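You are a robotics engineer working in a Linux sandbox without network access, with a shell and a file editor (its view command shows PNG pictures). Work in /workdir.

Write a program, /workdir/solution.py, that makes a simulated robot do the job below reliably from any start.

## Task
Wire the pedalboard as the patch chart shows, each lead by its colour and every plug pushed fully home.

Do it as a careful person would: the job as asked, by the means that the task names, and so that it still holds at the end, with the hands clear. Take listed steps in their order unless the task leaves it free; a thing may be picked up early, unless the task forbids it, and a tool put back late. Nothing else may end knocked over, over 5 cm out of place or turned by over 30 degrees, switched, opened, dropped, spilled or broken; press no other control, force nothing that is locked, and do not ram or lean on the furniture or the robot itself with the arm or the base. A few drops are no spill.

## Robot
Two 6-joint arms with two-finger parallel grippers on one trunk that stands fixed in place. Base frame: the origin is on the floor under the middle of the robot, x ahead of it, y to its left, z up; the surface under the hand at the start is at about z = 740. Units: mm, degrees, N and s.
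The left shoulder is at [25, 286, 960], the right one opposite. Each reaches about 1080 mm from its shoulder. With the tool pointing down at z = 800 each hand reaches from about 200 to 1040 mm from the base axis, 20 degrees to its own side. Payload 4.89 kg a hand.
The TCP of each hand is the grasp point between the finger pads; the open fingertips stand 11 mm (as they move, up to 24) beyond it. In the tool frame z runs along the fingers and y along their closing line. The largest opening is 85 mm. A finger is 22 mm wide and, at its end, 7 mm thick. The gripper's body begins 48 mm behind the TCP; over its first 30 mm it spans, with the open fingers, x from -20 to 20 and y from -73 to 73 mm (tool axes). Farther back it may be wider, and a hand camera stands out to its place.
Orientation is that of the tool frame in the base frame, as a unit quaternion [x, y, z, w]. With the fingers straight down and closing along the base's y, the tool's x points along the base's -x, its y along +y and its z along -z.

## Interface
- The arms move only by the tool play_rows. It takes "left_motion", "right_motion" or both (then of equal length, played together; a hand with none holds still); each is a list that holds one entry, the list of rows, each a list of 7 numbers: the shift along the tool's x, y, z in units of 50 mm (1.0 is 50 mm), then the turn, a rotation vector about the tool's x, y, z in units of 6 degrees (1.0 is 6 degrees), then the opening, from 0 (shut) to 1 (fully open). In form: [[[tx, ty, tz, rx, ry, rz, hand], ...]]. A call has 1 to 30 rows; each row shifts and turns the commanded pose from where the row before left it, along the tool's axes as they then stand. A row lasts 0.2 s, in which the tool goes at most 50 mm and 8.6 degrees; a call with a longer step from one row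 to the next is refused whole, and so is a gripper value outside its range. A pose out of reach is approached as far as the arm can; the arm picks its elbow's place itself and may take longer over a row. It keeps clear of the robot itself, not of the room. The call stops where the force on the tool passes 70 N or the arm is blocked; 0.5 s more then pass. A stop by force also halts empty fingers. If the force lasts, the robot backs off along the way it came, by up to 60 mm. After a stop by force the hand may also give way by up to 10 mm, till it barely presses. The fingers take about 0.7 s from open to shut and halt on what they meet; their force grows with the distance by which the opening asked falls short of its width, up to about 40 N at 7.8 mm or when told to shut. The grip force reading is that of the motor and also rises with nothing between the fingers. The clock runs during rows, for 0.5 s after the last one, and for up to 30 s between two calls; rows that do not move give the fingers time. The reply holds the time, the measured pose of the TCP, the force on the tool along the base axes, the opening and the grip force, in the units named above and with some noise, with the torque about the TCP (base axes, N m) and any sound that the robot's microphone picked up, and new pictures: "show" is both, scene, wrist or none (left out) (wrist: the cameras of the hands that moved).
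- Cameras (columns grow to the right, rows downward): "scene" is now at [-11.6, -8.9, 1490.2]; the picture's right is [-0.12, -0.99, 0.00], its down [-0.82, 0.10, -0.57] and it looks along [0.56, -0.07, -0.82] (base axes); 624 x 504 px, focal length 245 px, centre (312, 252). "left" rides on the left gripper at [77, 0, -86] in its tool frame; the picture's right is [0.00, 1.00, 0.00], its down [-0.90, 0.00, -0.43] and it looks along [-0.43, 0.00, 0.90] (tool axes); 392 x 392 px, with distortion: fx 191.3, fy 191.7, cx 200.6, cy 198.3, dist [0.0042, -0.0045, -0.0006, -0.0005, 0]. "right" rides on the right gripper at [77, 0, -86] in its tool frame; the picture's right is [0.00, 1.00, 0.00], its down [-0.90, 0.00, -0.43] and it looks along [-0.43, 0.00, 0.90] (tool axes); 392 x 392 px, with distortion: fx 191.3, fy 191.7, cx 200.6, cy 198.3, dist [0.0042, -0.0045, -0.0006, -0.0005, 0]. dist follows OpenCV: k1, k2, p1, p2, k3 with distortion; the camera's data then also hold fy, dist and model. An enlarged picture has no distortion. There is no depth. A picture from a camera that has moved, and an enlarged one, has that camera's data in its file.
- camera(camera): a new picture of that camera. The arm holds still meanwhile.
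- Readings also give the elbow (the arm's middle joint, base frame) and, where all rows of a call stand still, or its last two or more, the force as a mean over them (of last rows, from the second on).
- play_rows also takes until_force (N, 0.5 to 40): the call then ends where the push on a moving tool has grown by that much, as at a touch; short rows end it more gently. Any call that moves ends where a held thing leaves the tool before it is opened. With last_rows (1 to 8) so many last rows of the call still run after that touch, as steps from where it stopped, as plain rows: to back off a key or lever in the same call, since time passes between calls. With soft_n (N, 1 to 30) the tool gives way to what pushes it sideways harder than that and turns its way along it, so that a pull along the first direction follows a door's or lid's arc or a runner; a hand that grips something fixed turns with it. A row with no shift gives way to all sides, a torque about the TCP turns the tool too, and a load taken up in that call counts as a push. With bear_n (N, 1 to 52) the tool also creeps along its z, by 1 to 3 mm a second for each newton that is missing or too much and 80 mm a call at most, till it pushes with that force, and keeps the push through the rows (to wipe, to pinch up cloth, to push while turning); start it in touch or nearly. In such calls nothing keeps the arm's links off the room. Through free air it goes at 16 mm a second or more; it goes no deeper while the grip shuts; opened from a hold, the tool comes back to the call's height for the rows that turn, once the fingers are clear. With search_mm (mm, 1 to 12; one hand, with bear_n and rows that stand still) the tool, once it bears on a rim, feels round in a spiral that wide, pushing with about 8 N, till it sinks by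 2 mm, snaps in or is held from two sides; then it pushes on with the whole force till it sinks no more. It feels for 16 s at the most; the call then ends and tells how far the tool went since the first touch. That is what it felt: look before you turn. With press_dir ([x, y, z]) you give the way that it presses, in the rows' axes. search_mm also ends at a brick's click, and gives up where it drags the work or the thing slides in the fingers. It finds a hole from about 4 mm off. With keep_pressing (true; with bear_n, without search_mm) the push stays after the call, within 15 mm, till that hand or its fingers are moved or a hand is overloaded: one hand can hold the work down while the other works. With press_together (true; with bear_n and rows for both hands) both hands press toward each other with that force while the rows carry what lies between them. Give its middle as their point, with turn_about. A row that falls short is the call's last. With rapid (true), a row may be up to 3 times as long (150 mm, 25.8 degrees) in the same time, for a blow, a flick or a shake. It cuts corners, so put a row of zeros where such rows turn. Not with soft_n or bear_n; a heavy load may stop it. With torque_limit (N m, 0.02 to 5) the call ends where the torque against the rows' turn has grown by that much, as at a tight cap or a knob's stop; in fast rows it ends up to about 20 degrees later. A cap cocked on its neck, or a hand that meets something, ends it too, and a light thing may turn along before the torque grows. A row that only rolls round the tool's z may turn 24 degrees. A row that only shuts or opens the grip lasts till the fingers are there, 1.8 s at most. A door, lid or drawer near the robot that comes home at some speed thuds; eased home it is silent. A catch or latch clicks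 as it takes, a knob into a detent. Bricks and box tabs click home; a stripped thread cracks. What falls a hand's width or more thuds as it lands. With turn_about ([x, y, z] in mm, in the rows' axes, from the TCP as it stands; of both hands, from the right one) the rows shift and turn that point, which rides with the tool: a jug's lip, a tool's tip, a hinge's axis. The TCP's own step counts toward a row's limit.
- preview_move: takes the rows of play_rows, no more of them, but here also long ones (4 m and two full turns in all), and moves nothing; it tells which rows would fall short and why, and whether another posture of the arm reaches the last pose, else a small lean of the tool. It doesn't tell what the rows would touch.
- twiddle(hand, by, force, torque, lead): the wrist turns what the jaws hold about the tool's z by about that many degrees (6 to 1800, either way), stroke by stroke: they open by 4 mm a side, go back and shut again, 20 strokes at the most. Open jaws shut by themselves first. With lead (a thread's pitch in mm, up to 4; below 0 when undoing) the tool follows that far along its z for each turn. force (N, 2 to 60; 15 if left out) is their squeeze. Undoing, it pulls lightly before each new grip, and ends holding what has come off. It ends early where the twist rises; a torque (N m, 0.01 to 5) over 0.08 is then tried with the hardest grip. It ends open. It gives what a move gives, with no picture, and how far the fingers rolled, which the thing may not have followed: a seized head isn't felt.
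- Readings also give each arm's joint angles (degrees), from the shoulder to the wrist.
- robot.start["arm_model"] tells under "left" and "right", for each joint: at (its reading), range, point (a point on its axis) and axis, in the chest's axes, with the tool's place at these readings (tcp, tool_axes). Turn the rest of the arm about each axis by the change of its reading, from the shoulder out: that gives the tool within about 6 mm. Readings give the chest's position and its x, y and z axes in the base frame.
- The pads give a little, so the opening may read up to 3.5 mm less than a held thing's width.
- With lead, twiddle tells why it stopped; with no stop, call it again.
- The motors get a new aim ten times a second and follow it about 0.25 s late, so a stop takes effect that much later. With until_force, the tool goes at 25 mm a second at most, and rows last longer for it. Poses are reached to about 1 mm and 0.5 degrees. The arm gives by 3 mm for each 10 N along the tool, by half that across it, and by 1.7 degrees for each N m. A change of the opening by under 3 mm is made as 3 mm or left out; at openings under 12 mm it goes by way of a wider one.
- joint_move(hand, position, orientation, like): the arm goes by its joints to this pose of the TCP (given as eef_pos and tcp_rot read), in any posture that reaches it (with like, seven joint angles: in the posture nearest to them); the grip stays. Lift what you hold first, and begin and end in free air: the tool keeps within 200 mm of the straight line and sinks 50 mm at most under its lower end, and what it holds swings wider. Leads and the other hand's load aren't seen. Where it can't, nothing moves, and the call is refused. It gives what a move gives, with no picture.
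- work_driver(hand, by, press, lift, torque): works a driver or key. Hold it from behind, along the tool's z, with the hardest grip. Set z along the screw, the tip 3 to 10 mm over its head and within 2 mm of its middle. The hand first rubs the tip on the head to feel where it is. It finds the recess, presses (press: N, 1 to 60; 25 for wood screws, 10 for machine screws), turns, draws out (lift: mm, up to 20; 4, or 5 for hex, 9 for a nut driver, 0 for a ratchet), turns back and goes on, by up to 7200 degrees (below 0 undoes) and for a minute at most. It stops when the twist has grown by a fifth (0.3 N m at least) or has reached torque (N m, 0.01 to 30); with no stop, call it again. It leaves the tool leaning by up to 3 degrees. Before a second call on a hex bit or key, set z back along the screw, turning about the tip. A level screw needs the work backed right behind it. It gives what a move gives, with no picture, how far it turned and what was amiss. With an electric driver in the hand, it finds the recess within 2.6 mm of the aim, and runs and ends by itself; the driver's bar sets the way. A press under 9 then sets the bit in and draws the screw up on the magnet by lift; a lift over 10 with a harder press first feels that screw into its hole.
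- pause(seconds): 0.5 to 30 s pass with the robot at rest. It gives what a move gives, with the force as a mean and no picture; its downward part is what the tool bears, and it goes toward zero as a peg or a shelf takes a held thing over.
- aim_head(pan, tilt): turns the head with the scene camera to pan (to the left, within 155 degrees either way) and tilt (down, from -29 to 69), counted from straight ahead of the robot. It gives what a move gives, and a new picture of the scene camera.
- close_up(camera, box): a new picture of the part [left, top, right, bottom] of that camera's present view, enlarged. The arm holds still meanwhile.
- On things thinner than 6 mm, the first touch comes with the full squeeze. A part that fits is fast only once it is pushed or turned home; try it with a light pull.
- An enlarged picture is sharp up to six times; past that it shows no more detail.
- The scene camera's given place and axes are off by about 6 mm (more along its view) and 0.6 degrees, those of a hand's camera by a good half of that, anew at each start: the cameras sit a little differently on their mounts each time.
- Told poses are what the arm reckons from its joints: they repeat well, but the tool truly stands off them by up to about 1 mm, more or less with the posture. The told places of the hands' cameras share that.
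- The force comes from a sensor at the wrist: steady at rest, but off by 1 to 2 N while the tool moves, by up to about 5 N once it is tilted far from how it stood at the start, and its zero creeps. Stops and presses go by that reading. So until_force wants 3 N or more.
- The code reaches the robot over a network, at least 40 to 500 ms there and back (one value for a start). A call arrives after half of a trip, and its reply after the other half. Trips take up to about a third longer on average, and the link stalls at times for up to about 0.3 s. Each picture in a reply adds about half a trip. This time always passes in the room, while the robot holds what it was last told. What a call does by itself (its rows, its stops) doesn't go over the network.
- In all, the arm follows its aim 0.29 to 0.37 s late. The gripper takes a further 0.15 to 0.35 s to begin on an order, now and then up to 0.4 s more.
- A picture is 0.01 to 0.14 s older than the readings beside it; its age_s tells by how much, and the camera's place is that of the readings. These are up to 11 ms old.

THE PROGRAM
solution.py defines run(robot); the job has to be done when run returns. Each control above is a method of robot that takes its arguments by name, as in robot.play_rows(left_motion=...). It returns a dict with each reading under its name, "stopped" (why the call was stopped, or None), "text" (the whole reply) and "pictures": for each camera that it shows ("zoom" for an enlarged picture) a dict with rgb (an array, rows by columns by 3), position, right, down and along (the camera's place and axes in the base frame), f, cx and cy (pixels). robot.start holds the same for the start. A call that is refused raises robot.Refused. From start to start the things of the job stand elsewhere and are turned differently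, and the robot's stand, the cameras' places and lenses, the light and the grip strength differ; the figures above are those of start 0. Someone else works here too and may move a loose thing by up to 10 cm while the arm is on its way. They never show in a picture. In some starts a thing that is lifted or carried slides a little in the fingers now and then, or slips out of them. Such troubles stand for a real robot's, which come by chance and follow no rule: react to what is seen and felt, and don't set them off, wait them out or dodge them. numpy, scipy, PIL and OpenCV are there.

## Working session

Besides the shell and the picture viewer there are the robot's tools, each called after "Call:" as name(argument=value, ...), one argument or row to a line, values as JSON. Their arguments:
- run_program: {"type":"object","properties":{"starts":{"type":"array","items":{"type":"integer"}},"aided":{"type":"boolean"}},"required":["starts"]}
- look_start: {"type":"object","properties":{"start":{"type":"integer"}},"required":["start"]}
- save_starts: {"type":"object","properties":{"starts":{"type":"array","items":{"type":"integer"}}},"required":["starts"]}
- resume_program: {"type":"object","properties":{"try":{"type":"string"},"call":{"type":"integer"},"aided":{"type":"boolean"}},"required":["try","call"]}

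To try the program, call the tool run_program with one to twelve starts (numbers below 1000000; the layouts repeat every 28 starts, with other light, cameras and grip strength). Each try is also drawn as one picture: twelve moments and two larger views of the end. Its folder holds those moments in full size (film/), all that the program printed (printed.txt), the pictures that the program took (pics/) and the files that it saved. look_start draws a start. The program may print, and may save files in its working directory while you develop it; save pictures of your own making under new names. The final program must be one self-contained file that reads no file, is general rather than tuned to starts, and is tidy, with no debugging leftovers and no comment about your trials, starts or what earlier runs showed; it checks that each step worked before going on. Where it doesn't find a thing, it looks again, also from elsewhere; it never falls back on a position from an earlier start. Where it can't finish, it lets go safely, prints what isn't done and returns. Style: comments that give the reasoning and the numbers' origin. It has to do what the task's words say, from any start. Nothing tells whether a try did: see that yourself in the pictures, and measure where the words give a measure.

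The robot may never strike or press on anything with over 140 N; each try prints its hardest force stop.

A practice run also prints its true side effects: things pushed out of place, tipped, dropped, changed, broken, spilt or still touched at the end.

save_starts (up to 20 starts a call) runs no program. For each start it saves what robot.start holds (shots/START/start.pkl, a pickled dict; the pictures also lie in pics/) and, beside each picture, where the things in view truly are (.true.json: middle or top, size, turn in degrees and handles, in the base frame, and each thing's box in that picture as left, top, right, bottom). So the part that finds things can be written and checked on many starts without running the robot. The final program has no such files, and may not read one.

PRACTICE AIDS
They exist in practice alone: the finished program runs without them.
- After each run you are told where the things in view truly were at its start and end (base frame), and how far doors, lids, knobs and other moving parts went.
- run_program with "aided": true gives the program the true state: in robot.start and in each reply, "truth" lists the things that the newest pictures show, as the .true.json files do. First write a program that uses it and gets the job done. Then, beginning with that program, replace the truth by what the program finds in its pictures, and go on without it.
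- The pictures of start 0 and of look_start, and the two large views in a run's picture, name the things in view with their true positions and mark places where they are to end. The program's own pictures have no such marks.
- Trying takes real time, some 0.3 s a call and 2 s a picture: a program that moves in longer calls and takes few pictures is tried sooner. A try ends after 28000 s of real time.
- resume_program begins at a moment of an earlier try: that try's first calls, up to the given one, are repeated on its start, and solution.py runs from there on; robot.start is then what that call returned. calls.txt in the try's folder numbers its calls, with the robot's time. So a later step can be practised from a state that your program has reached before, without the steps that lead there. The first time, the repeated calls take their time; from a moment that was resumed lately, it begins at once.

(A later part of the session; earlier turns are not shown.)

```bash
cd /workdir/dev; sed -n 285,352p parts/60_job.py; cat parts/45_close.py parts/50_grasp.py
```

```text
    def free_spot(self, plug):
        """Where to lay this plug: on bare mat, in easy reach, and not far from where it is."""
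        room = room_around(~self.top.mat)
        ends = [self.board.jack(jack) for jack in self.plugged if self.wanted[jack] == plug.colour]

        def merit(spot):
            way = np.linalg.norm((spot.middle - plug.middle)[:2])
            taut = max([0.] + [np.linalg.norm(spot.middle - end) - 260. for end in ends])
            bare = self.top.sample(room, spot.at(np.array([-24., -12., 0., 12., 26., 40.]))) + [8., 0., 0., 0., 8., 8.]
            return min(bare.min(), 22.) - 0.06 * abs(way - 40.) - 0.3 * taut

        spots = [Plug(plug.colour, np.r_[self.board.at(right, inward)[:2], self.bench + Plug.RADIUS], self.board.heading)
                 for right in np.arange(-240., 281., 8.) for inward in np.arange(-190., -89., 10.)]
        return next(spot for spot in sorted(spots, key=merit, reverse=True)
                    if self.arm.reaches(*tool_pose(tips_on(spot, 0.) + 85. * UP, spot.heading, 0.)))

    # ---- taking a plug

    def clutter_round(self, plug, top):
        """Find the plug again in a closer view, and what lies round it. If cables hide it from
        here, a clear earlier sighting stands."""
        plugs = self.loose_plugs(top)
        seen = min((other for other in plugs if other.colour == plug.colour),
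                   key=lambda other: np.linalg.norm(other.middle - plug.middle), default=None)
        gone = top.sample(top.mat, plug.at(np.arange(-10., 11., 2.))).mean() > 0.5
        better = seen and np.linalg.norm(seen.middle - plug.middle) < 20. and seen.score > min(plug.score, 0.9)
        note('closer', plug, seen, 'gone', gone)
        if gone or better or not plug.clear:
            plug = seen
        if plug is None:
            raise Setback('it is no longer where it was')
        plugs = [other for other in plugs if other.colour != plug.colour or other.room_at(plug.middle) > 4.]
        return Clutter(top, plug, plugs, {self.wanted[jack] for jack in self.plugged}, self.plugged)

    def look_over(self, plug):
        """Look at the plug and its cable, wherever it lies and however it is turned."""
        board, middle = self.board, plug.at(-60.)
        self.travel(*self.eye.pose_at(middle + 290. * UP - 100. * board.inward, board.heading, 15.), opening=85.)
        return self.clutter_round(plug, TopView(self.eye.look(middle, 1.6), board, middle, 160, 160, self.bench))

    def hover(self, plug, lean):
        """Look at the plug from where the hand will come down."""
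        tcp, heading, lean = tool_pose(tips_on(plug, lean), plug.heading, lean)
        self.travel(tcp - 150. * tool_axes(heading, lean)[:, 2], heading, lean, opening=24.)
        view = self.eye.look(plug.at(-15.), 1.8)
        return self.clutter_round(plug, TopView(view, self.board, plug.middle, 110, 110, self.bench))

    def look_closely(self, plug, jack):
        """Look again till two views agree on the plug."""
        for _ in range(3):
            lean = self.lean_for(plug, jack)
            clutter = self.look_over(plug) if lean is None else self.hover(plug, lean)
            before, plug = plug, clutter.plug
            if np.linalg.norm(plug.middle - before.middle) < 10. and abs(wrap(plug.heading - before.heading)) < 15.:
                return clutter
        raise Setback('it shows in another place each time')

    def take(self, grasp):
        """Bring the fingers down and shut them."""
        arm, heading = self.arm, grasp.thing.heading
        back = -tool_axes(heading, grasp.lean)[:, 2]

        def pose(shift, over):
            return tool_pose(grasp.tips + shift + over * back / back[2], heading, grasp.lean)

        if grasp.entry is None:
            self.travel(*pose(grasp.aside, 85.), opening=grasp.opening)
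            self.feel(pose(grasp.aside, 18.), guard=5., what='over the plug')


def plug_shift(view, plug, reach=9.):
    """Find a plug close to its supposed place, seen from behind and above, by the contrast across
    its outline. Returns how far ahead its boot is seen, how far to the left, and how much longer
    than it is its barrel seems; None if no plug of that colour is there."""
    ahead = along(plug.heading)
    left = np.cross(view.place - plug.middle, ahead)
    left /= np.linalg.norm(left)
    axes = np.array([ahead, left, np.cross(ahead, left)])

    def ring(station, radius, angles):
        """Points round the plug's axis, on both sides; angle 0 faces the camera."""
        angles = np.radians(np.r_[angles, np.negative(angles)])
        return np.column_stack([np.full_like(angles, station), radius * np.sin(angles), radius * np.cos(angles)])

    def colours(spots, shifts):
        return view.sample(plug.middle + (shifts[:, None] + spots) @ axes)

    def contrast(outer, inner, shifts):
        """Relative to the brightness, so that it counts the same in the hand's shadow."""
        outer, inner = colours(outer, shifts), colours(inner, shifts)
        return (outer - inner) / (outer.max(axis=2) + inner.max(axis=2) + 0.1)[..., None]

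    def peak(shifts, score):
        weight = np.maximum(score - 0.9 * score.max(), 0.)
        return weight @ shifts / weight.sum()

    # The black boot is 8 mm thick at the barrel and 6 at its end; all round it is lighter.
    boot = [np.vstack([ring(-plug.SHOULDER, 4. + side, np.arange(5., 90., 10.)), ring(-17., 3.6 + side, [90.]),
                       ring(-19., 3.4 + side, [90.]), ring(-21., 3.3 + side, [90.]),
                       ring(plug.BOOT - side * 1.5, 2.8, [10., 30.])]) for side in (0.9, -0.9)]
    shifts = np.array(list(itertools.product(np.arange(-reach, reach, 0.25), np.arange(-4., 4.1, 0.25), [0.])))
    score = contrast(*boot, shifts).max(axis=2).mean(axis=1)
    if score.max() < 0.2:
        return None
    rear = peak(shifts, score)
    barrel = colours(np.vstack([ring(station, 7., [10., 25.]) for station in np.arange(-11., 10., 2.)]), rear[None])
    if paint_masks(barrel, 0.3 * np.median(barrel.max(axis=2)))[plug.colour].mean() < 0.4:
        return None
    shoulder = [ring(plug.SHOULDER + side, plug.RADIUS, np.arange(5., 60., 7.)) for side in (1., -1.)]
    shifts = rear + np.outer(np.arange(-7., 6., 0.1), [1., 0., 0.])
    front = peak(shifts, np.sqrt(np.linalg.norm(contrast(*shoulder, shifts), axis=2)).mean(axis=1))
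    # Blur adds 0.2 mm to the barrel.
    return np.r_[rear[:2], front[0] - rear[0] - 0.2]


def plug_dip(view, plug, longer):
    """A stiff cable often tips a lying plug onto its pin; seen from behind, its barrel then seems
    shorter. Returns the dip (degrees; below zero if the pin points up), how much higher the plug's
    middle lay for it, and how far ahead that alone makes the boot seem."""
    behind, over = ((plug.middle - view.place) @ axis for axis in (along(plug.heading), -UP))
    # It rocks on the barrel's rim, which lifts its middle by about 10 mm a radian.
    lift = -10. * np.sign(longer)
    # The boot is seen by edges about 17 mm behind the middle and 2 over it, the shoulder 13 ahead and 6 over.
    boot, shoulder = (up + (lift - ahead) * (behind + ahead) / (over - up) for ahead, up in ((-17., 2.), (13., 6.)))
    dip = longer / (shoulder - boot)
    return np.degrees(dip), lift * dip, boot * dip


# ---------------------------------------------------------------- planning a grasp

# A finger is 22 mm wide and 7 mm thick at its end. Nearly shut, the fingers touch the bench when
# the TCP is 24.7 mm over it.
FINGER_WIDTH, FINGER_END, FINGER_REACH = 22., 7., 24.7
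# Higher up they thicken into the knuckles: heights over the tips, and the thickness there.
FINGER_PROFILE = (0., 10., 14., 25., 50., 70.), (7., 7., 13., 14., 32., 42.)


def tool_pose(tips, heading, lean):
    """The tool's pose that has the middle of the fingertips at this point."""
    return tips - FINGER_REACH * tool_axes(heading, lean)[:, 2], heading, lean


def tips_on(plug, lean):
    """Where the fingertips take a lying plug: their lowest corner 1 mm over the mat, and their
    front 4 mm behind the barrel's shoulder, which is to go right up to the jack."""
    cosine, sine = np.cos(np.radians(lean)), np.sin(np.radians(lean))
    return plug.at(plug.SHOULDER - 4. - FINGER_WIDTH / 2. * cosine, 0., 1. + FINGER_WIDTH / 2. * sine - plug.RADIUS)


def hand_points(tips, heading, lean, sideways, heights):
    """Points of the hand, across the fingers' width, at these distances from the fingertips."""
    x, y, z = tool_axes(heading, lean).T
    spots = np.array(list(itertools.product(np.linspace(-0.5, 0.5, 7) * FINGER_WIDTH, sideways, heights)))
    return tips + spots @ np.array([x, y, -z])


def hand_outline(tips, heading, lean, opening):
    """Points that fill the lowest 70 mm of the hand; the rest passes over the pedals."""
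    x, y, z = tool_axes(heading, lean).T
    spots = np.array(list(itertools.product((-12., 0., 12.), np.linspace(-1., 1., 13), np.arange(0., 71., 5.))))
    spots[:, 1] *= opening / 2. + np.interp(spots[:, 2], *FINGER_PROFILE)
    return tips + spots @ np.array([x, y, -z])


def room_around(mask):
    """Distance from the mask in pixels, below zero inside it."""
    outside, inside = (cv2.distanceTransform(part.astype(np.uint8), cv2.DIST_L2, 5) for part in (~mask, mask))
    return np.minimum(np.where(mask, 0.5 - inside, outside - 0.5), 1000.)


class Clutter:
    """What is in the fingers' way round a plug and its cable: things on the mat, and the cables of
    plugged leads (the raised colours), which arch over it."""

    def __init__(self, top, plug, neighbours, raised, plugged):
        self.top, self.plug, self.plugged = top, plug, plugged
        self.cable = top.cable(plug)
        line = top.pixels(np.array([plug.middle] + [stretch.middle for stretch in self.cable]))
        own = cv2.polylines(np.zeros(top.seen.shape, np.uint8), [np.round(line).astype(np.int32)], False, 1, 9) > 0
        own |= plug.room_at(top.points) < 2.5
        # Pins mirror the mat, so other plugs count by their outlines rather than by their looks.
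        others = np.min([np.full(own.shape, np.inf)] + [other.room_at(top.points) for other in neighbours], axis=0)
        cables = {colour: paint & ~(own & (colour == plug.colour)) & (others > 2.5) for colour, paint in top.paint.items()}
        self.arch_room = room_around(np.any([np.zeros_like(own)] + [cables[colour] for colour in raised], axis=0))
        things = cv2.morphologyEx((~top.mat & ~own & (others > 2.5)).astype(np.uint8), cv2.MORPH_OPEN, np.ones((3, 3)))
        self.room = np.minimum(room_around((things > 0) & (self.arch_room > 3.)), others)
        over_pin = plug.at(*np.array(list(itertools.product(np.arange(16., 45., 3.), (-7., 7.), (0., 20., 40.)))).T)
        self.pin_covered = top.sample(np.any(list(cables.values()), axis=0) & ~own, over_pin).max() > 0.5


class Grasp:
    """How to get the fingers down on both sides of a plug, or of a stretch of its cable.

    An arching cable that is caught between the fingers would be carried along. So where one is
    near, the fingers come down shut beside it, slide to just over the barrel, and push it away as
    they open."""

    def __init__(self, clutter, thing, lean):
        self.thing, self.lean = thing, lean
        self.tips = tips_on(thing, lean)
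        top, heading = clutter.top, thing.heading
        faces, self.room = [], np.inf
        for side in (1., -1.):
            # 5 mm beside the barrel is plenty; with less room the finger goes into the middle of it.
            plays = np.arange(5., -1.6, -0.5)
            rooms = [min(play, top.sample(clutter.room, hand_points(
                self.tips, heading, lean, side * (thing.RADIUS + play + np.linspace(0., FINGER_END, 4)), [4.])).min())
                for play in plays]
            faces.append(thing.RADIUS + plays[np.argmax(rooms)])
            self.room = min(self.room, max(rooms))
        # Under 12 mm the gripper would go by way of a wider opening.
        self.opening, self.aside = max(sum(faces), 12.), (faces[0] - faces[1]) / 2. * along(heading + 90.)

        def arch_room(shift, half_width):
            sideways, heights = np.linspace(-half_width, half_width, 13), np.arange(12., 55., 7.)
            return top.sample(clutter.arch_room, hand_points(self.tips + shift, heading, lean, sideways, heights)).min()

        self.entry = None
        if arch_room(self.aside, self.opening / 2. + FINGER_END) < 3.:
            shifts = [thing.at(ahead, left) - thing.middle
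                      for ahead, left in itertools.product(np.arange(-30., 31., 6.), np.arange(-30., 31., 2.))]
            shifts.sort(key=lambda shift: 0.05 * np.linalg.norm(shift) - min(arch_room(shift, FINGER_END), 4.))
            shut = hand_outline(self.tips + 16. * UP, heading, lean, 0.)
            self.entry = next((shift for shift in shifts if top.board.clearance(shut + shift, clutter.plugged) > 3.), None)
```

```bash
cd /workdir/dev; cat parts/20_board.py parts/30_chart.py parts/40_leads.py
```

```text
# ---------------------------------------------------------------- the pedalboard

class Board:
    """The row of jacks: its middle, and the heading in which the plugs go in."""

    # Five boxes 95 mm apart, each with two jacks 38 mm apart, 44 mm over the bench.
    BOXES = 95. * np.arange(-2, 3)
    JACKS = np.ravel(BOXES[:, None] + [-19., 19.])
    JACK_HEIGHT = 44.
    # Middle and half size (right, inward, up) of the board itself and of the pedals with their knobs.
    BLOCKS = np.array([[(0., 72., -30.5), (245., 75., 13.5)], [(0., 66., 0.), (227., 66., 36.)]])

    def __init__(self, middle, heading):
        self.middle, self.heading = np.array(middle, float), heading
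        self.inward, self.right = along(heading), along(heading - 90.)

    def at(self, right, inward=0., up=0.):
        return self.middle + right * self.right + inward * self.inward + up * UP

    def jack(self, number):
        return self.at(self.JACKS[number])

    def local(self, points):
        return (points - self.middle) @ np.column_stack([self.right, self.inward, UP])

    def clearance(self, points, plugged):
        """Least distance of the points to the board, its pedals and the plugs in these jacks."""
        parts = [(middle, half, 0.) for middle, half in self.BLOCKS]
        parts += [((self.JACKS[jack], -17., 0.), (0., 17., 0.), 7.) for jack in plugged]
        points = self.local(points)
        return min(np.linalg.norm(np.maximum(np.abs(points - middle) - half, 0.), axis=-1).min() - radius
                   for middle, half, radius in parts)

    def end_pedals(self, view, margin=0.):
        """The labels and knobs of the two outer pedals, redrawn from above at 0.5 mm a pixel."""
        return [view.sample(grid(self.at(right, 30., 22.), self.right, self.inward, np.arange(-38. - margin, 38. + margin, 0.5),
                                 np.arange(-28. - margin, 28. + margin, 0.5))) for right in self.BOXES[[0, -1]]]

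    def found_in(self, view, pedals):
        """The board where this view shows these two pedals; None if they aren't within 45 mm."""
        places, margin = [], 45.
        for right, pedal, around in zip(self.BOXES[[0, -1]], pedals, self.end_pedals(view, margin)):
            _, likeness, _, pixel = cv2.minMaxLoc(cv2.matchTemplate(around, pedal, cv2.TM_CCOEFF_NORMED))
            if likeness < 0.65:
                return None
            places.append(self.at(right + pixel[0] / 2. - margin, 30. + pixel[1] / 2. - margin))
        if abs(np.linalg.norm(places[1] - places[0]) - np.ptp(self.BOXES)) > 8.:
            return None
        heading = heading_of(places[1] - places[0]) + 90.
        return Board(np.mean(places, axis=0) - 30. * along(heading), heading)


def box_colour(rgb):
    """Which box has this paint; the chart's tabs are printed in the same colours."""
    hue, saturation, _ = hsv_of(np.median(rgb.reshape(-1, 3), axis=0)[None, None])[:, 0, 0]
    if saturation < 0.22:
        return 'grey'
    return min(BOX_HUES, key=lambda name: abs(wrap(hue - BOX_HUES[name])))


def rough_board(view, bench):
    """The board from the head's picture, to some 30 mm: the big pink and light blue patches at
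    the height of the pedals' tops lie a whole number of boxes apart."""
    step = 3.
    points = grid(np.array([1400., 700., bench + 66.]), along(-90.), along(180.),
                  np.arange(0., 1400., step), np.arange(0., 1100., step))
    hue, saturation, value = hsv_of(view.sample(points))
    patches = []
    for name in ('pink', 'blue'):
        mask = (abs(wrap(hue - BOX_HUES[name])) < 15.) & (saturation > 0.3) & (value > 0.12)
        # Closing bridges the label and the knobs. A pedal then covers 6000 to 14000 mm2.
        mask = cv2.morphologyEx(mask.astype(np.uint8), cv2.MORPH_CLOSE, np.ones((9, 9)))
        patches.append([points[blob[:, 1], blob[:, 0]].mean(axis=0)
                        for blob in blobs(mask, 5000. / step ** 2) if len(blob) * step ** 2 < 20000.])
    for pink, blue in itertools.product(*patches):
        # The blue pedal stands in the middle, the pink one two places to its left. The patches
        # take in the front faces too, so their middles lie only 45 mm behind the jacks.
        if abs(np.linalg.norm(blue - pink) - 190.) < 25.:
            heading = heading_of(blue - pink) + 90.
            return Board(np.r_[blue[:2], bench + Board.JACK_HEIGHT] - 45. * along(heading), heading)
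    return None


def find_holes(view, board, left, right, height):
    """Pixels of the jacks in a strip of the board's front: dark 7.5 mm holes in 14 mm nuts."""
    step = 0.4
    points = grid(board.middle, board.right, UP, np.arange(left, right, step), np.arange(-height, height, step))
    light = view.sample(points).mean(axis=2)
    x, y = np.meshgrid(*[np.arange(-17, 18) * step] * 2)
    radius, sector = np.hypot(x, y), np.floor(np.degrees(np.arctan2(y, x)) / 45.) % 8

    def mean_over(mask):
        return cv2.filter2D(light, -1, mask / mask.sum(), borderType=cv2.BORDER_CONSTANT)

    hole = mean_over(radius < 2.8)
    nut = np.array([mean_over((radius > 4.5) & (radius < 6.6) & (sector == k)) for k in range(8)])
    # Letters and knobs are dark too, but not light all the way round.
    ringed = (nut.min(axis=0) - hole) / (nut.mean(axis=0) + 0.05)
    contrast = cv2.GaussianBlur(nut.mean(axis=0) - mean_over(radius < 3.7), (0, 0), 1.)
    pixels = []
    for row, column in np.argwhere((contrast == cv2.dilate(contrast, np.ones((21, 21)))) & (ringed > 0.22)):
        near = (slice(max(row - 5, 0), row + 6), slice(max(column - 5, 0), column + 6))
        weight = np.maximum(contrast[near] - 0.7 * contrast[row, column], 0.)
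        pixels.append(view.project(np.tensordot(weight, points[near], 2) / weight.sum()))
    return pixels


def match_jacks(view, board, pixels):
    """Number the holes by the placing of the row that explains most of them; it must lie within
    half a box of the expected one, as the row repeats. Returns the board and {jack: pixel}."""
    best = board, {}
    if not pixels:
        return best
    points = view.on_plane(pixels, board.middle, UP)
    trials = [(point, board.heading) for point in points]
    trials += [(a, heading_of(b - a) + 90.) for a, b in itertools.permutations(points, 2)
               if abs(wrap(heading_of(b - a) + 90. - board.heading)) < 10.]
    least = np.inf
    for (point, heading), offset in itertools.product(trials, Board.JACKS):
        trial = Board(point - offset * along(heading - 90.), heading)
        if abs(board.local(trial.middle)[0]) > 46. or abs(board.local(trial.middle)[1]) > 60.:
            continue
        misses = np.linalg.norm(trial.at(Board.JACKS[:, None])[:, None] - points, axis=2)
        # A wrong height stretches the row by a few per cent; of equals the nearest placing wins.
        cost = np.minimum(misses.min(axis=1), 8.).sum() + 0.02 * np.linalg.norm(trial.middle - board.middle)
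        if cost < least:
            least = cost
            best = trial, {k: pixels[row.argmin()] for k, row in enumerate(misses) if row.min() < 6.}
    return best


def fit_board(sightings, board):
    """The board's pose, and the hand camera's true seat on its mount, from holes seen in
    several views: [(view, {jack: pixel})]. Returns both and the mean miss in mm."""
    # The seat is off by about 3 mm and 0.35 degrees; a sighting is good to about 0.4 mm.
    slack = np.array([30., 30., 3., 3., 3., 3., 3., .35, .35, .35])

    def unpack(x):
        x = x * slack
        return Board(board.middle + x[:3], board.heading + x[3]), x[4:]

    def misses(x):
        trial, seat = unpack(x)
        rows = []
        for view, holes in sightings:
            view.remount(seat)
            for number, pixel in holes.items():
                jack = trial.jack(number)
                rows.append((view.project(jack) - pixel) * np.linalg.norm(jack - view.place) / view.f)
        return np.concatenate(rows)

    fit = least_squares(lambda x: np.r_[misses(x) / 0.4, x], np.zeros(10), loss='soft_l1', f_scale=2.)
    return *unpack(fit.x), float(np.abs(misses(fit.x)).mean())


def word_length(rgb):
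    """Width over height of the one word on an evenly coloured patch: it grows with the number of
    letters, whatever their size."""
    light = rgb.mean(axis=2)
    paper = np.median(np.r_[light[0], light[-1], light[:, 0], light[:, -1]])
    ink = np.abs(light - paper)
    spans = []
    for profile in (ink.max(axis=0), np.percentile(ink, 85, axis=1)):
        spans.append(np.ptp(np.flatnonzero(profile >= 0.5 * np.percentile(profile, 90))) + 1)
    return spans[0] / spans[1]


def name_jacks(sightings, board):
    """{(box colour, 'short' or 'long'): jack}. Of a box's two words the short one is IN or SEND,
    the long one OUT or RETURN. None if the pictures leave a doubt."""
    names, step = {}, 0.25
    for box, offset in enumerate(Board.BOXES):
        views = [view for view, holes in sightings if 2 * box in holes and 2 * box + 1 in holes]
        if not views:
            return None

        def front(right, half_width, bottom, top):
            points = grid(board.at(right), board.right, UP,
                          np.arange(-half_width, half_width, step), np.arange(bottom, top, step))
            return np.mean([view.sample(points) for view in views], axis=0)

        colour = box_colour(front(offset, 8., -10., 5.))
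        # The words stand 10 to 19 mm over the jacks, each in its half of the 70 mm front.
        lengths = [word_length(front(offset + side * 17., 16.5, 8.5, 19.5)) for side in (-1., 1.)]
        if max(lengths) < 1.1 * min(lengths):
            return None
        names[colour, 'short'], names[colour, 'long'] = 2 * box + np.argsort(lengths)
    return names if len(names) == len(Board.JACKS) else None


# ---------------------------------------------------------------- the chart

def chart_bars(view):
    """{lead colour: (left end, right end)} of the coloured bars on white paper, in pixels."""
    hue, saturation, value = hsv_of(view.rgb)
    height, width = hue.shape
    bars = {}
    for colour, wanted in LEAD_HUES.items():
        longest = 20.
        for blob in blobs((abs(wrap(hue - wanted)) < 11.) & (saturation > 0.42), 40):
            middle = blob.mean(axis=0)
            way = np.linalg.svd(blob - middle, full_matrices=False)[2][0]
            way *= np.sign(way[0])
            across = np.array([-way[1], way[0]])
            # An evenly filled bar is the root of 12 times as long as its spread.
            length, thickness = (12 ** 0.5 * np.std((blob - middle) @ axis) for axis in (way, across))
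            if length < longest or not 5. < length / thickness < 25. or len(blob) < 0.75 * length * thickness:
                continue
            spots = middle + np.outer(np.linspace(-0.3, 0.3, 9), way) * length + across * (thickness + 1.5)
            columns, rows = np.clip(np.round(spots).astype(int), 0, [width - 1, height - 1]).T
            ink = np.median(value[blob[:, 1], blob[:, 0]])
            # Paper lies under a bar; the brown frames have orange's hue but half its brightness.
            if np.median(saturation[rows, columns]) < 0.33 and 0.65 < ink / np.median(value[rows, columns]) < 1.3:
                longest, bars[colour] = length, (middle - way * length / 2., middle + way * length / 2.)
    return bars


def read_chart(view):
    """{lead colour: its two ends, named as in name_jacks}, or None if the picture leaves a doubt.
    Each row of the chart is a bar in the lead's colour between two frames in the boxes' colours."""
    bars = chart_bars(view)
    if len(bars) < len(LEAD_HUES):
        return None
    coloured = sorted(bars, key=lambda colour: bars[colour][0][1])
    # The white bar hardly shows on the paper: it is in the row that makes the rest fit.
    for white_row in range(5):
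        leads = coloured[:white_row] + ['white'] + coloured[white_row:]
        # Face on, with 60 px to a row, the bars run from column 210 to 330.
        flat = np.float32([(x, 60. * leads.index(colour) + 36.) for colour in coloured for x in (210., 330.)])
        seen = np.float32([end for colour in coloured for end in bars[colour]])
        warp = cv2.findHomography(seen, flat)[0]
        if warp is None or np.abs(cv2.perspectiveTransform(seen[None], warp) - flat).max() > 5.:
            continue
        table = cv2.warpPerspective(view.rgb, warp, (540, 300), flags=cv2.INTER_CUBIC)
        frames = {}
        for (row, lead), left in itertools.product(enumerate(leads), (86, 332)):
            # A frame has a 13 px tab of colour at its left, and the jack's name as its second line.
            frame = table[60 * row:60 * row + 60, left:left + 124]
            paper = np.percentile(frame[10:48, 18:116].reshape(-1, 3), 80, axis=0)
            tab = box_colour(frame[12:44, 4:10] / np.maximum(paper, 0.05))
            frames.setdefault(tab, []).append((word_length(frame[30:50, 18:116]), lead))
        if sorted(map(len, frames.values())) != [2] * 5:
            continue
        chart = {lead: [] for lead in leads}
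        for box, pair in frames.items():
            short, long = sorted(pair)
            if long[0] < 1.1 * short[0]:
                return None
            chart[short[1]].append((box, 'short'))
            chart[long[1]].append((box, 'long'))
        return chart
    return None


# ---------------------------------------------------------------- the leads

class Plug:
    """A plug on the mat: the middle of its barrel, and the heading of its pin."""

    # From the barrel's middle: the barrel is 26 x 14 mm, the pin ends 42 ahead, the boot 24 behind.
    RADIUS, SHOULDER, TIP, BOOT = 7., 13., 42., -24.

    def __init__(self, colour, middle, heading, score=1.):
        self.colour, self.middle, self.heading, self.score = colour, middle, heading, score

    @property
    def clear(self):
        """A plug in plain view scores about 1, a crossing of cables up to 0.7."""
        return self.score > 0.76

    def at(self, ahead, left=0., up=0.):
        return self.middle + np.multiply.outer(ahead, along(self.heading)) \
            + np.multiply.outer(left, along(self.heading + 90.)) + np.multiply.outer(up, UP)

    def room_at(self, points):
        """Level distance to the plug's outline, below zero inside it."""
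        ahead, left = ((points - self.middle) @ along(self.heading + turn) for turn in (0., 90.))
        room = np.inf
        for back, front, radius in ((-self.SHOULDER, self.SHOULDER, self.RADIUS), (self.BOOT, self.TIP, 3.5)):
            beyond = np.array([np.maximum(back - ahead, ahead - front), np.abs(left) - radius])
            room = np.minimum(room, np.hypot(*np.maximum(beyond, 0.)) + np.minimum(beyond.max(axis=0), 0.))
        return room


class Stretch(Plug):
    """A short stretch of a cable, which can be taken like a thin plug."""

    RADIUS, SHOULDER = 3., 15.


def patch(aheads, lefts):
    """Points (ahead, left) that fill a rectangle."""
    return np.array(list(itertools.product(aheads, lefts)), float)


def paint_masks(rgb, mat_value):
    """Where each lead's colour is. Hue and saturation don't change with shading."""
    hue, saturation, value = hsv_of(rgb)
    misses = np.abs(wrap(hue - np.array(list(LEAD_HUES.values()))[:, None, None]))
    vivid = (saturation > 0.45) & (misses.min(axis=0) < 17.) & (value > 0.5 * mat_value)
    masks = {colour: vivid & (misses.argmin(axis=0) == k) for k, colour in enumerate(LEAD_HUES)}
    masks['white'] = (saturation < 0.2) & (value > 1.35 * mat_value)
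    return masks


class TopView:
    """A picture of the mat, redrawn from above at 1 mm a pixel at the height of a lying plug."""

    def __init__(self, view, board, middle, half_width, half_depth, bench):
        self.view, self.board = view, board
        middle = np.r_[middle[:2], bench + Plug.RADIUS]
        self.points = grid(middle, board.right, -board.inward,
                           np.arange(-half_width, half_width), np.arange(-half_depth, half_depth))
        self.rgb = view.sample(self.points)
        self.seen = view.sample(self.points, np.ones(view.rgb.shape[:2], np.float32)) > 0.99
        hue, saturation, value = hsv_of(self.rgb)
        # The mat is green. Its brightness, smoothed over 40 mm, is the measure for light and dark.
        green = self.seen & (hue > 85.) & (hue < 185.) & (saturation > 0.1) & (saturation < 0.5)
        weight = green.astype(np.float32) + 1e-3
        typical = np.median(value[green]) if green.any() else 0.4
        mat_value = cv2.blur(np.where(green, value, typical).astype(np.float32) * weight, (81, 81)) \
            / cv2.blur(weight, (81, 81))
        self.paint = {colour: mask & self.seen for colour, mask in paint_masks(self.rgb, mat_value).items()}
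        self.dark = np.clip(2. * (0.85 - value / mat_value), 0., 1.) * self.seen
        self.mat = green & (value > 0.4 * mat_value) & (value < 1.35 * mat_value)
        # The floor and the pedals have the leads' colours too. Plugs are sought on the bench only:
        # there, closing over 30 mm leaves mat, and the board doesn't hide it.
        bench = cv2.morphologyEx(self.mat.astype(np.uint8), cv2.MORPH_OPEN, np.ones((5, 5)))
        bench = cv2.morphologyEx(bench, cv2.MORPH_CLOSE, np.ones((71, 71)))
        corners = [board.at(*(middle + half * signs))
                   for middle, half in Board.BLOCKS for signs in itertools.product((-1., 1.), repeat=3)]
        self.bench = (bench > 0) & ~self.shade(np.array(corners))

    def pixels(self, points):
        """Where points appear; those that stand higher do so farther from the camera."""
        rays, corner = points - self.view.place, self.points[0, 0] - self.view.place
        return (rays * corner[2] / rays[..., 2:] - corner) @ np.column_stack([self.board.right, -self.board.inward])

    def shade(self, corners):
        """The pixels that a convex body with these corners covers."""
        hull = cv2.convexHull(np.round(self.pixels(corners)).astype(np.int32))
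        return cv2.fillConvexPoly(np.zeros(self.seen.shape, np.uint8), hull, 1) > 0

    def sample(self, image, points):
        pixels = self.pixels(points).astype(np.float32)
        found = cv2.remap(image.astype(np.float32), pixels.reshape(-1, pixels.shape[-2], 2), None, cv2.INTER_LINEAR)
        return found.reshape(pixels.shape[:-1])

    def plugs(self, colour):
        """The plugs of this colour, best first: a thick patch of paint with a black boot and the
        cable at one end. Other leads may hide some of it."""
        paint = cv2.GaussianBlur(self.paint[colour].astype(np.float32), (0, 0), 0.8)
        others = np.any([mask for name, mask in self.paint.items() if name != colour], axis=0)
        parts = [(paint, patch(np.arange(-12., 13., 2.), np.arange(-6., 7., 2.)), 1.),
                 (others, patch(np.arange(-12., 13., 2.), np.arange(-6., 7., 2.)), 0.3),
                 (paint, patch(np.arange(-12., 13., 3.), (-9., -8., 8., 9.)), -0.4),
                 (paint, patch((-16., -14.5, 14.5, 16.), np.arange(-6., 7., 2.)), -0.4),
                 (self.dark, patch(np.arange(-22., -14., 2.), (-2., 0., 2.)), 0.3),
                 (paint, patch(np.arange(-34., -25., 2.), (-1., 1.)), 0.15),
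                 (paint, patch(np.arange(18., 40., 3.), (-1., 1.)), -0.3),
                 (self.mat, patch(np.arange(16., 40., 2.), (-2., 0., 2.)), -0.15)]

        def best_near(middle, heading, shifts, turns):
            poses = np.array(list(itertools.product(shifts, shifts, turns)))
            middles = middle + np.c_[poses[:, :2], np.zeros(len(poses))]
            ahead, left = (np.array([along(heading + turn + side) for turn in poses[:, 2]]) for side in (0., 90.))
            score = sum(weight * self.sample(image, middles[:, None] + spots[:, :1] * ahead[:, None]
                                             + spots[:, 1:] * left[:, None]).mean(axis=1)
                        for image, spots, weight in parts)
            # The leads are laid out with their pins toward the board; that decides where both ends are hidden.
            score += 0.05 * (ahead @ self.board.inward - 1.)
            k = score.argmax()
            return middles[k], heading + poses[k, 2], score[k]

        # A cable is 5 mm thick and fills little of a blur that a barrel fills.
        thick = cv2.GaussianBlur(paint, (0, 0), 5.)
        found = []
        peaks = (thick == cv2.dilate(thick, np.ones((11, 11)))) & (thick > 0.48) & (thick < 0.99) & self.bench
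        for row, column in np.argwhere(peaks):
            middle, heading, _ = best_near(self.points[row, column], 0., (-6., -3., 0., 3., 6.), np.arange(0., 360., 15.))
            middle, heading, _ = best_near(middle, heading, np.arange(-3., 4.), np.arange(-9., 10., 3.))
            found.append(Plug(colour, *best_near(middle, heading, np.arange(-0.8, 0.9, 0.4), np.arange(-2., 3.))))
        plugs = []
        for plug in sorted(found, key=lambda plug: -plug.score):
            if plug.score > 0.6 and all(other.room_at(plug.at(np.array([-10., 10.]))).min() > 4. for other in plugs):
                plugs.append(plug)
        return plugs

    def cable(self, plug):
        """The plug's cable for up to 150 mm, a stretch every 5 mm. Looking 20 mm ahead bridges
        the places where another cable lies over it."""
        paint = cv2.GaussianBlur(self.paint[plug.colour].astype(np.float32), (0, 0), 1.5)
        point, heading, stretches = plug.at(plug.BOOT), plug.heading, []
        turns, aheads = np.arange(-30., 31., 5.), np.arange(4., 21., 4.)
        for _ in range(30):
            lines = point - aheads[:, None] * np.array([along(heading + turn) for turn in turns])[:, None]
            scores = self.sample(paint, lines) @ (1. / aheads) / np.sum(1. / aheads) - 0.003 * np.abs(turns)
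            if scores.max() < 0.1:
                break
            heading += turns[scores.argmax()]
            point = point - 5. * along(heading)
            stretches.append(Stretch(plug.colour, point + (Stretch.RADIUS - plug.RADIUS) * UP, heading))
        return stretches
```

```bash
cd /workdir/dev; cat traced.py debug.py odd.py t_ins.py; timeout 100 python odd.py 016 | cut -c1-260
```

```text
TRACED = ['measure_board','feel_bench','find_plugs','choose']


# ======== practice logging (not part of the final program)
import pickle as _pk, sys as _sys, traceback as _tb, time as _time
np.set_printoptions(suppress=True, precision=1, linewidth=200)
_LOG, _TXT, _T = [], open('log.txt', 'w'), [0.]
def _fmt(x):
    if isinstance(x, (float, np.floating)): return '%.1f' % x
    if isinstance(x, (tuple, list)): return '(' + ' '.join(map(_fmt, x)) + ')'
    if isinstance(x, Plug): return '%s@%s/%.0f/%.2f' % (x.colour, _W[0].board.local(x.middle)[:2].round(), wrap(x.heading - _W[0].board.heading), x.score)
    if isinstance(x, Grasp): return 'Grasp(%s lean %.0f room %.1f open %.1f aside %.1f entry %s)' % (_fmt(x.thing), x.lean, x.room, x.opening, np.linalg.norm(x.aside), None if x.entry is None else x.entry.round())
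    if isinstance(x, (TopView, View, Board)): return type(x).__name__
    return str(x)
def note(*a):
    _TXT.write('%6.1f #%d ' % (_T[0], len(_LOG)) + ' '.join(map(_fmt, a)) + '\n'); _TXT.flush()
_print = print
def print(*a):
    note('PRINT', *a); _print(*a)
_W = []
def _trace(cls, name):
    f = getattr(cls, name)
    def g(self, *a, **k):
        if not _W: _W.append(self)
        r = f(self, *a, **k); note(name, '->', r); return r
    setattr(cls, name, g)
for _n in TRACED:
    if hasattr(Wiring, _n): _trace(Wiring, _n)
class _Proxy:
    def __init__(s, robot): s.r, s.start, s.Refused = robot, robot.start, robot.Refused
    def __getattr__(s, name):
        def call(**k):
            r = getattr(s.r, name)(**k); _T[0] = r.get('t', _T[0])
            fr, where = _sys._getframe(1), []
            while fr and fr.f_code.co_name != 'run':
                if fr.f_code.co_name not in ('g', 'play', '<lambda>'): where.append('%s:%d' % (fr.f_code.co_name, fr.f_lineno))
                fr = fr.f_back
            w = _W[0] if _W else None
            keep = {a: b for a, b in r.items() if not a.startswith('left')}
            if 'zoom' in r.get('pictures', {}):
                z = dict(r['pictures']['zoom']); z['rgb'] = cv2.imencode('.png', z['rgb'])[1]; keep['pictures'] = {'zoom': z}
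            else: keep['pictures'] = {}
            _LOG.append(dict(name=name, args=k, where=where, reply=keep, state=w and w.board and (w.board.middle, w.board.heading, w.eye.mount, w.bench, set(w.plugged))))
            if name == 'play_rows' and 'right_motion' in k:
                extra = [l[:70] for l in r['text'].split('\n') if l.startswith(('heard', 'stopped'))]
                p = np.array(r['right_eef_pos'])
                note('   ', '<'.join(where[:3]), w.board.local(p) if w and w.board else p, 'F', np.array(r['right_wrist_force']) @ (np.column_stack([w.board.right, w.board.inward, UP]) if w and w.board else np.eye(3)), 'gap', r['right_finger_gap'], *extra)
            return r
        return call
_run = run
def run(robot):
    try: _run(_Proxy(robot))
    except Exception: note(_tb.format_exc()); _print(_tb.format_exc()[-600:])
    finally:
        note('cpu', _time.process_time()); _pk.dump(_LOG, open('log.pkl', 'wb')); _pk.dump(dict(robot.start), open('start.pkl', 'wb'))
# odd.py RUN : only the irregular steps
import subprocess,sys,re
for l in subprocess.run(['python','res.py']+sys.argv[1:],capture_output=True,text=True).stdout.split('\n'):
    if l.startswith('=='): print(l); continue
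    if 'measure_board' in l and len(l)<30: continue
    if 'check' in l:
        v=[abs(float(x)) for x in re.search(r'\((.*?)\)',l)[1].split()]
        print(l[:150] if max(v)>.7 else '',end='\n' if max(v)>.7 else ''); continue
    l=re.sub(r'<search (\S+?)>',r'search\1',l)
    if re.search(r'<|mv|None|p38|nograsp|Trace|Error',l): print(re.sub(r' h\[[^\]]*\]','',re.sub(r'Grasp\(.*?>','>',l))[:260])
exec(open("view.py").read().split("if __name__")[0])
import re
for d in sorted(glob.glob('/workdir/runs/%s_start*'%sys.argv[1])):
    T=open(d+'/log.txt').read()
    P=[(int(n),ok,float(dp)) for n,ok,dp in re.findall(r'#(\d+) push 13.0 (\w+) snapped \w+ depth (\S+)',T)]
    J={int(n):int(j) for n,j in re.findall(r'#(\d+) jack (\d) seen',T)}
    L=pickle.load(open(d+'/log.pkl','rb'))
    for n,ok,dp in P:
        if n-2 not in J: continue
        e=L[n-3]; tr=e['reply'].get('truth')
        if not tr: continue
        tcp0=np.array(L[n-4]['reply']['right_eef_pos']); tcp1=np.array(L[n-1]['reply']['right_eef_pos']); tcpa=np.array(L[n-2]['reply']['right_eef_pos'])
        b=Board(*e['state'][:2])
        t=min([t for t in tr if 'plug' in t['name']],key=lambda t:np.linalg.norm(t['centre']-tcp0))
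        # final seat of it
        later=[x for x in L[n:] if x['reply'].get('truth') and 'look_down' in ' '.join(x['where'])]
        s=min([u for u in later[0]['reply']['truth'] if u['name']==t['name']],key=lambda u:np.linalg.norm(u['centre']-b.jack(J[n-2])))
        off=b.local(np.array(t['centre'])+tcpa-tcp0)-b.local(np.array(s['centre']))
        if ok=='False' and dp<9.5 or abs(off[0])>1.2 or abs(off[2])>1.2: print(d[-7:],n,ok,dp,'off',off.round(1),'tilt',t['tilt'],'yaw',(t['yaw']-(b.heading-90)+90)%180-90 )
== 016_start4
#110 orange@[  7. -83.]/1/0.98 1 | L0 r5.0 j(0.2,2.3) p13! d0.7 F-0.2 search17.0 p33 d30.3 F11.8 p38S d34.6 F16.1 mv[-1.5, 4.8, -1.0]
#135 orange@[ 74. -29.]/-53/0.77 3 <closer orange@[ 74. -29.]/-53/0.77 orange@[ 79. -29.]/-50/0.82 gone False> | nograsp <closer orange@[ 79. -29.]/-50/0.82 orange@[ 79. -29.]/-51/0.84 gone False> <drag orange@[ 79. -29.]/-51/0.84 49.0 >
#175 blue@[-153.  -99.]/17/0.98 4 | L0 r5.0 E cov j(0.8,1.8) p13! d1.0 F1.4 search16.2 p33S d28.6 F21.5 <give way -0.4 -2.8>
#198 blue@[-196. -107.]/56/0.85 9 | L8 r5.0 j(0.8,2.7) p13! d5.5 F0.5 search16.9 p33 d29.8 F14.6 p38 d34.9 F13.4 mv[0.8, 4.8, 1.0] <press 9 [12.5  0.3  2.4]> p33S d31.1 F9.9
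#251 white@[ 227. -120.]/-44/1.07 0 | L0 r5.0 j(1.1,1.4) p13! d1.2 F1.2 search18.1 p33 d29.1 F15.5 p38 d34.0 F17.2 mv[-0.9, 5.8, -1.3] <press 0 [ 6.9 -0.6  0.3]> p33S d29.2 F14.6
#290 check -1.3 (-0.5 0.7 0.0 -0.5 -0.0 0.9 0.3 0.7 -0.4 -0.4) <All leads are plugged as the chart shows, and seen fully home.> <cpu 14.6>  t= 604.1
== 016_start5
#125 orange@[ 45. -69.]/-47/0.82 3 | L0 r5.0 E cov <!! the fingers shut to 2.7 mm.>
#156 white@[ 160. -152.]/27/0.81 5 | L0 r5.0 E j(-0.6,0.6) p13! d8.3 F0.3 search16.9 p33! d18.8 F-2.7 p38S d30.4 F22.9
#178 white@[ 211. -109.]/-54/1.14 0 | L0 r5.0 j(-0.0,0.3) p13! d0.2 F0.3 search17.3 p33 d29.5 F16.5 p38 d34.5 F13.4 mv[-1.9, 5.3, -1.3] <press 0 [ 8.3 -1.1  0.1]> p33S d29.2 F14.8
#211 blue@[-221. -120.]/-24/1.02 4 | L0 r5.0 E j(-0.2,1.1) p13! d6.6 F-0.2 search16.7 p33! d18.1 F-1.9 p38S d29.7 F25.0
#232 blue@[-225.  -99.]/61/0.97 9 | L0 r5.0 E j(-0.2,1.4) p13! d1.4 F-0.1 search17.7 p33 d29.6 F14.0 p38 d34.8 F14.9 mv[1.6, 4.5, 1.1] <press 9 [11.4  0.7  4.6]> p33S d30.1 F10.8
#272 check -0.4 (-0.1 -0.1 0.2 0.0 -0.1 0.9 0.1 0.1 -0.0 -0.2) <All leads are plugged as the chart shows, and seen fully home.> <cpu 14.0>  t= 572.9
== 016_start11
== 016_start13
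== 016_start14
#190 white@[195. -56.]/-35/1.13 0 | nograsp <drag white@[194. -55.]/-33/1.19 39.0 >
== 016_start17
== 016_start19
#105 orange@[ -4. -75.]/0/0.95 1 | L0 r5.0 j(-0.4,0.9) p13! d4.3 F0.3 search16.7 p33 d30.1 F10.7 p38S d33.2 F17.0 mv[-1.1, 2.5, -0.6]
== 016_start20
#152 orange@[ 87. -43.]/-54/0.96 3 <closer orange@[ 87. -43.]/-54/0.96 orange@[ 90. -40.]/-53/0.77 gone False> | nograsp <closer orange@[ 87. -43.]/-54/0.96 orange@[ 90. -40.]/-52/0.75 gone False> <drag orange@[ 87. -43.]/-54/0.96 39.0 > <!! the fingers missed
#171 orange@[ 90. -30.]/-53/0.86 3 <closer orange@[ 90. -30.]/-53/0.86 orange@[ 96. -28.]/-59/0.80 gone False> | nograsp <closer orange@[ 90. -30.]/-53/0.86 orange@[ 96. -28.]/-59/0.82 gone False> <drag orange@[ 90. -30.]/-53/0.86 69.0 > <give way 2.1 4.3>
#270 white@[ 177. -143.]/-11/0.62 5 <closer white@[ 177. -143.]/-11/0.62 white@[ 176. -141.]/-14/0.69 gone False> | L0 r5.0 E cov j(0.2,-0.7) p33S d29.1 F15.4
== 016_start21
== 016_start23
#122 red@[-151.  -43.]/16/1.05 2 | L18 r5.0 E cov dip-2.5 j(-0.5,0.3) p33! d19.7 F-2.2 p38!S d29.6 F-1.5
#201 blue@[-229. -110.]/66/0.97 9 | L0 r5.0 E j(0.3,0.9) p13! d0.4 F0.3 search16.8 p33 d28.6 F15.4 p38 d33.6 F14.6 mv[2.1, 5.0, 1.2] <press 9 [8.1 0.8 3.7]> p33S d29.2 F13.2
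== 016_start24
#136 orange@[ 66. -36.]/-44/0.78 3 <closer orange@[ 66. -36.]/-44/0.78 orange@[ 66. -32.]/-42/0.84 gone False> | L25 r5.0 E cov j(-0.3,1.9) p33S d28.0 F13.5
== 016_start25
#69 orange@[  8. -65.]/-8/0.99 1 | L0 r5.0 E j(-1.0,2.2) p13! d4.9 F0.2 search17.3 p33 d28.9 F16.5 p38 d34.5 F14.8 mv[-2.9, 7.5, -1.7] <press 1 [6.6 0.2 0.2]> p33S d30.1 F11.0
#144 red@[ -54. -143.]/96/1.19 2 | L0 r5.0 E cov j(-0.2,1.7) p13! d5.6 F0.3 search16.8 p33 d28.7 F15.5 p38S d33.1 F18.3 mv[-0.9, 3.3, -0.7]
#229 white@[ 257. -104.]/-55/1.16 0 | L0 r5.0 j(-0.5,1.2) p13! d8.0 F0.1 search18.5 p33! d24.8 F-1.7 p38S d32.7 F18.8 mv[-0.9, 2.3, -0.7]
#255 check -1.3 (1.1 0.0 -0.1 0.3 -0.1 -0.1 -0.0 -0.0 0.8 0.4) <All leads are plugged as the chart shows, and seen fully home.> <cpu 11.8>  t= 583.1
```

```bash
cd /workdir/dev; grep -n -A14 "jack 0 seen" ../runs/016_start4/log.txt | cut -c1-200 | head -40; grep -n -A12 "jack 9 seen" ../runs/016_start23/log.txt | cut -c1-200 | head -30; timeout 250 python t_ins.py 016; for s in 4 5 11 13 14 17 19 20 21 23 24 25; do echo -n "$s: "; grep "choose ->" ../runs/016_start$s/log.txt | sed -E 's/.*\(([a-z]+)@.* ([0-9])\)/\1\2/' | tr '\n' ' '; echo; done
```

```text
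331: 557.7 #261 jack 0 seen 1.1 1.4
332- 558.9 #262     go:131<feel:865<line_up:1245 [-209.1  -44.8   18. ] F [-0.1 -1.5 -1.3] gap 13.5
333- 561.2 #263     go:131<shift:145<push:1255 [-209.   -39.7   18. ] F [ 0.4 -1.2 -0.5] gap 13.5 stopped in row 8 (right hand): the force on the tool changed by as muc
334- 561.2 #263 push 13.0 False snapped False depth 1.2 force 1.2
335- 568.7 #264     search:154<enter:1268<plug_in:1309 [-209.   -22.6   18.8] F [ 0.4 -1.8 -0.1] gap 13.5 stopped in row 3 (right hand): it sank and bears again, or is held fro
336- 568.7 #264 search 18.1
337- 571.4 #265     go:131<shift:145<push:1255 [-210.6  -11.2   18.2] F [ -4.4 -15.5   0. ] gap 13.5
338- 571.4 #265 push 33.5 True snapped False depth 29.1 force 15.5
339- 572.5 #266     go:131<shift:145<push:1258 [-210.6  -11.3   18. ] F [-3.5  0.7 -3.2] gap 13.5
340- 574.5 #267     go:131<shift:145<push:1255 [-210.7   -6.2   18. ] F [ -4.  -17.2   0.9] gap 13.5
341- 574.5 #267 push 38.0 True snapped False depth 34.0 force 17.2
342- 575.4 #268     go:131<shift:145<push:1258 [-210.7   -6.2   17.9] F [-4.5 -4.3 -1.9] gap 13.5
343- 577.1 #269     grip:150<release:1289<push_home:1285 [-210.8   -6.3   17.9] F [ 0.1 -2.1 -0.7] gap 25.5
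344- 581.1 #270     go:131<shift:145<rise:905 [-208.8   -2.2  100.6] F [-0.2 -1.3 -0.8] gap 25.2
345- 583.2 #271     go:131<travel:872<look_down:974 [   0.5 -102.2  249.6] F [ 0.4 -0.8 -0.9] gap 25.2
273: 535.9 #212 jack 9 seen 0.3 0.9
274- 537.8 #213     go:131<feel:865<line_up:1245 [209.7 -45.   17.7] F [ 0.6 -0.6 -0.2] gap 13.6
275- 540.3 #214     go:131<shift:145<push:1255 [209.7 -40.2  18.5] F [ 0.8 -0.3 -0.6] gap 13.6 stopped in row 8 (right hand): the force on the tool changed by as muc
276- 540.3 #214 push 13.0 False snapped False depth 0.4 force 0.3
277- 545.3 #215     search:154<enter:1268<plug_in:1309 [209.6 -23.7  19.2] F [ 0.7 -2.4  0.5] gap 13.6 stopped in row 3 (right hand): it sank and bears again, or is held fro
278- 545.3 #215 search 16.8
279- 548.5 #216     go:131<shift:145<push:1255 [210.6 -11.6  18.7] F [  1.1 -15.4   0.4] gap 13.6
280- 548.5 #216 push 33.5 True snapped False depth 28.6 force 15.4
281- 549.9 #217     go:131<shift:145<push:1258 [210.5 -11.7  18.5] F [ 3.2 -1.6 -1.7] gap 13.6
282- 552.1 #218     go:131<shift:145<push:1255 [211.2  -6.7  18.7] F [  1.7 -14.6   1.8] gap 13.6
283- 552.1 #218 push 38.0 True snapped False depth 33.6 force 14.6
284- 553.5 #219     go:131<shift:145<push:1258 [211.2  -6.7  18.6] F [ 4.4 -3.1 -0.7] gap 13.6
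285- 555.4 #220     grip:150<release:1289<push_home:1285 [211.3  -6.7  18.6] F [ 1.1 -0.4  1. ] gap 25.2
start13 41 True 13.2 off [  0.4 -33.1  -1.7] tilt 90 yaw 0.26730658461681855
start14 110 False 5.9 off [ -0.3 -34.   -0.2] tilt 90 yaw -0.40767198779667524
start14 159 False 7.0 off [  0.8 -33.6  -0.4] tilt 90 yaw -0.18120763545547902
start19 41 False 5.4 off [ -1.2 -32.5   0. ] tilt 90 yaw 0.18296268079851075
start19 117 False 4.3 off [  1.7 -37.2  -0.4] tilt 90 yaw 0.10747421392039769
start20 41 False 4.8 off [ -1.5 -34.1   0.1] tilt 91 yaw 0.46061976994471365
start20 257 False 6.4 off [ -0.4 -33.4  -0.2] tilt 90 yaw 0.30994159564198753
start21 176 False 1.0 off [ -0.3 -33.   -0.5] tilt 90 yaw 0.3974245422593583
start23 194 False 7.7 off [ -0.1 -32.    0.3] tilt 90 yaw 0.4107138276123976
start23 214 False 0.4 off [ -1.  -37.4  -0.5] tilt 91 yaw -0.513897032324877
start24 206 False 1.0 off [ -0.8 -32.3  -1.7] tilt 90 yaw -0.36497074397007623
start24 225 False 4.1 off [ -0.3 -35.5   0. ] tilt 90 yaw -0.36497074397007623
start25 82 False 4.9 off [  2.6 -38.1  -0.5] tilt 90 yaw -0.20617577139626064
start25 116 False 4.0 off [  0.4 -35.6   0.9] tilt 90 yaw -0.543704284639972
start25 157 False 5.6 off [  0.5 -36.5   0.4] tilt 91 yaw -0.1667638050428195
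start25 178 False 0.3 off [  0.1 -32.3  -0.5] tilt 91 yaw 0.5117071330443252
start25 220 False 0.1 off [ -0.3 -31.8  -0.4] tilt 90 yaw -0.5639792002129127
start25 241 False 8.0 off [  1.1 -36.2  -0.3] tilt 90 yaw 0.36053233290897424
_start4 44 False 0.8 off [ -0.8 -34.7  -0.7] tilt 90 yaw -0.10848931767101533
_start4 65 False 2.1 off [ -0.4 -34.4  -0.2] tilt 90 yaw -0.4092518019144933
_start4 84 False 6.2 off [ -0.3 -32.6  -1.1] tilt 90 yaw 0.13960965129821545
_start4 122 False 0.7 off [  0.9 -37.9  -0.6] tilt 90 yaw 0.13960965129820124
_start4 168 False -0.2 off [ -0.8 -32.9  -1. ] tilt 89 yaw -0.8049380638398418
_start4 188 False 1.0 off [ -0.6 -32.1   0.3] tilt 91 yaw 0.270451076222912
_start4 210 False 5.5 off [ -2.  -38.4  -0.4] tilt 91 yaw 0.19516100193311559
_start4 244 False 7.4 off [  0.3 -30.6   0.1] tilt 91 yaw 0.1409961981369463
_start4 263 False 1.2 off [  1.9 -36.2   0.6] tilt 90 yaw 0.14099619813696052
_start5 170 False 8.3 off [  1.1 -32.7   0.3] tilt 91 yaw -0.9589473355690643
_start5 190 False 0.2 off [  2.4 -38.5  -1.3] tilt 90 yaw -0.034336475631803864
_start5 224 False 6.6 off [  0.3 -32.4   1.1] tilt 91 yaw 0.24538267865557373
_start5 245 False 1.4 off [ -2.2 -39.4  -0.9] tilt 90 yaw 0.3207718187183133
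4: yellow8 yellow7 red6 red2 orange1 orange3 orange3 blue4 blue9 white5 white0 
5: yellow8 yellow7 red6 red2 orange1 orange3 orange3 white5 white0 blue4 blue9 
11: yellow8 yellow7 red6 red2 orange1 orange3 blue4 blue9 white5 white0 
13: yellow8 yellow7 red6 red2 orange1 orange3 blue4 blue9 white5 white0 
14: yellow8 yellow7 orange1 orange3 red6 red2 white5 white0 white0 blue4 blue9 
17: yellow8 yellow7 red6 red2 orange1 orange3 blue4 blue9 white5 white0 
19: yellow8 yellow7 red6 red2 orange1 orange3 blue4 blue9 white5 white0 
20: yellow8 yellow7 red6 red2 orange1 orange3 orange3 orange3 blue4 blue9 white5 white0 
21: yellow8 yellow7 orange1 orange3 red6 red2 white5 white0 blue4 blue9 
23: yellow8 yellow7 orange1 orange3 red6 red2 white5 white0 blue4 blue9 
24: yellow8 yellow7 red6 red2 orange1 orange3 blue4 blue9 white5 white0 
25: yellow8 yellow7 orange1 orange3 red6 red2 blue4 blue9 white5 white0 
```

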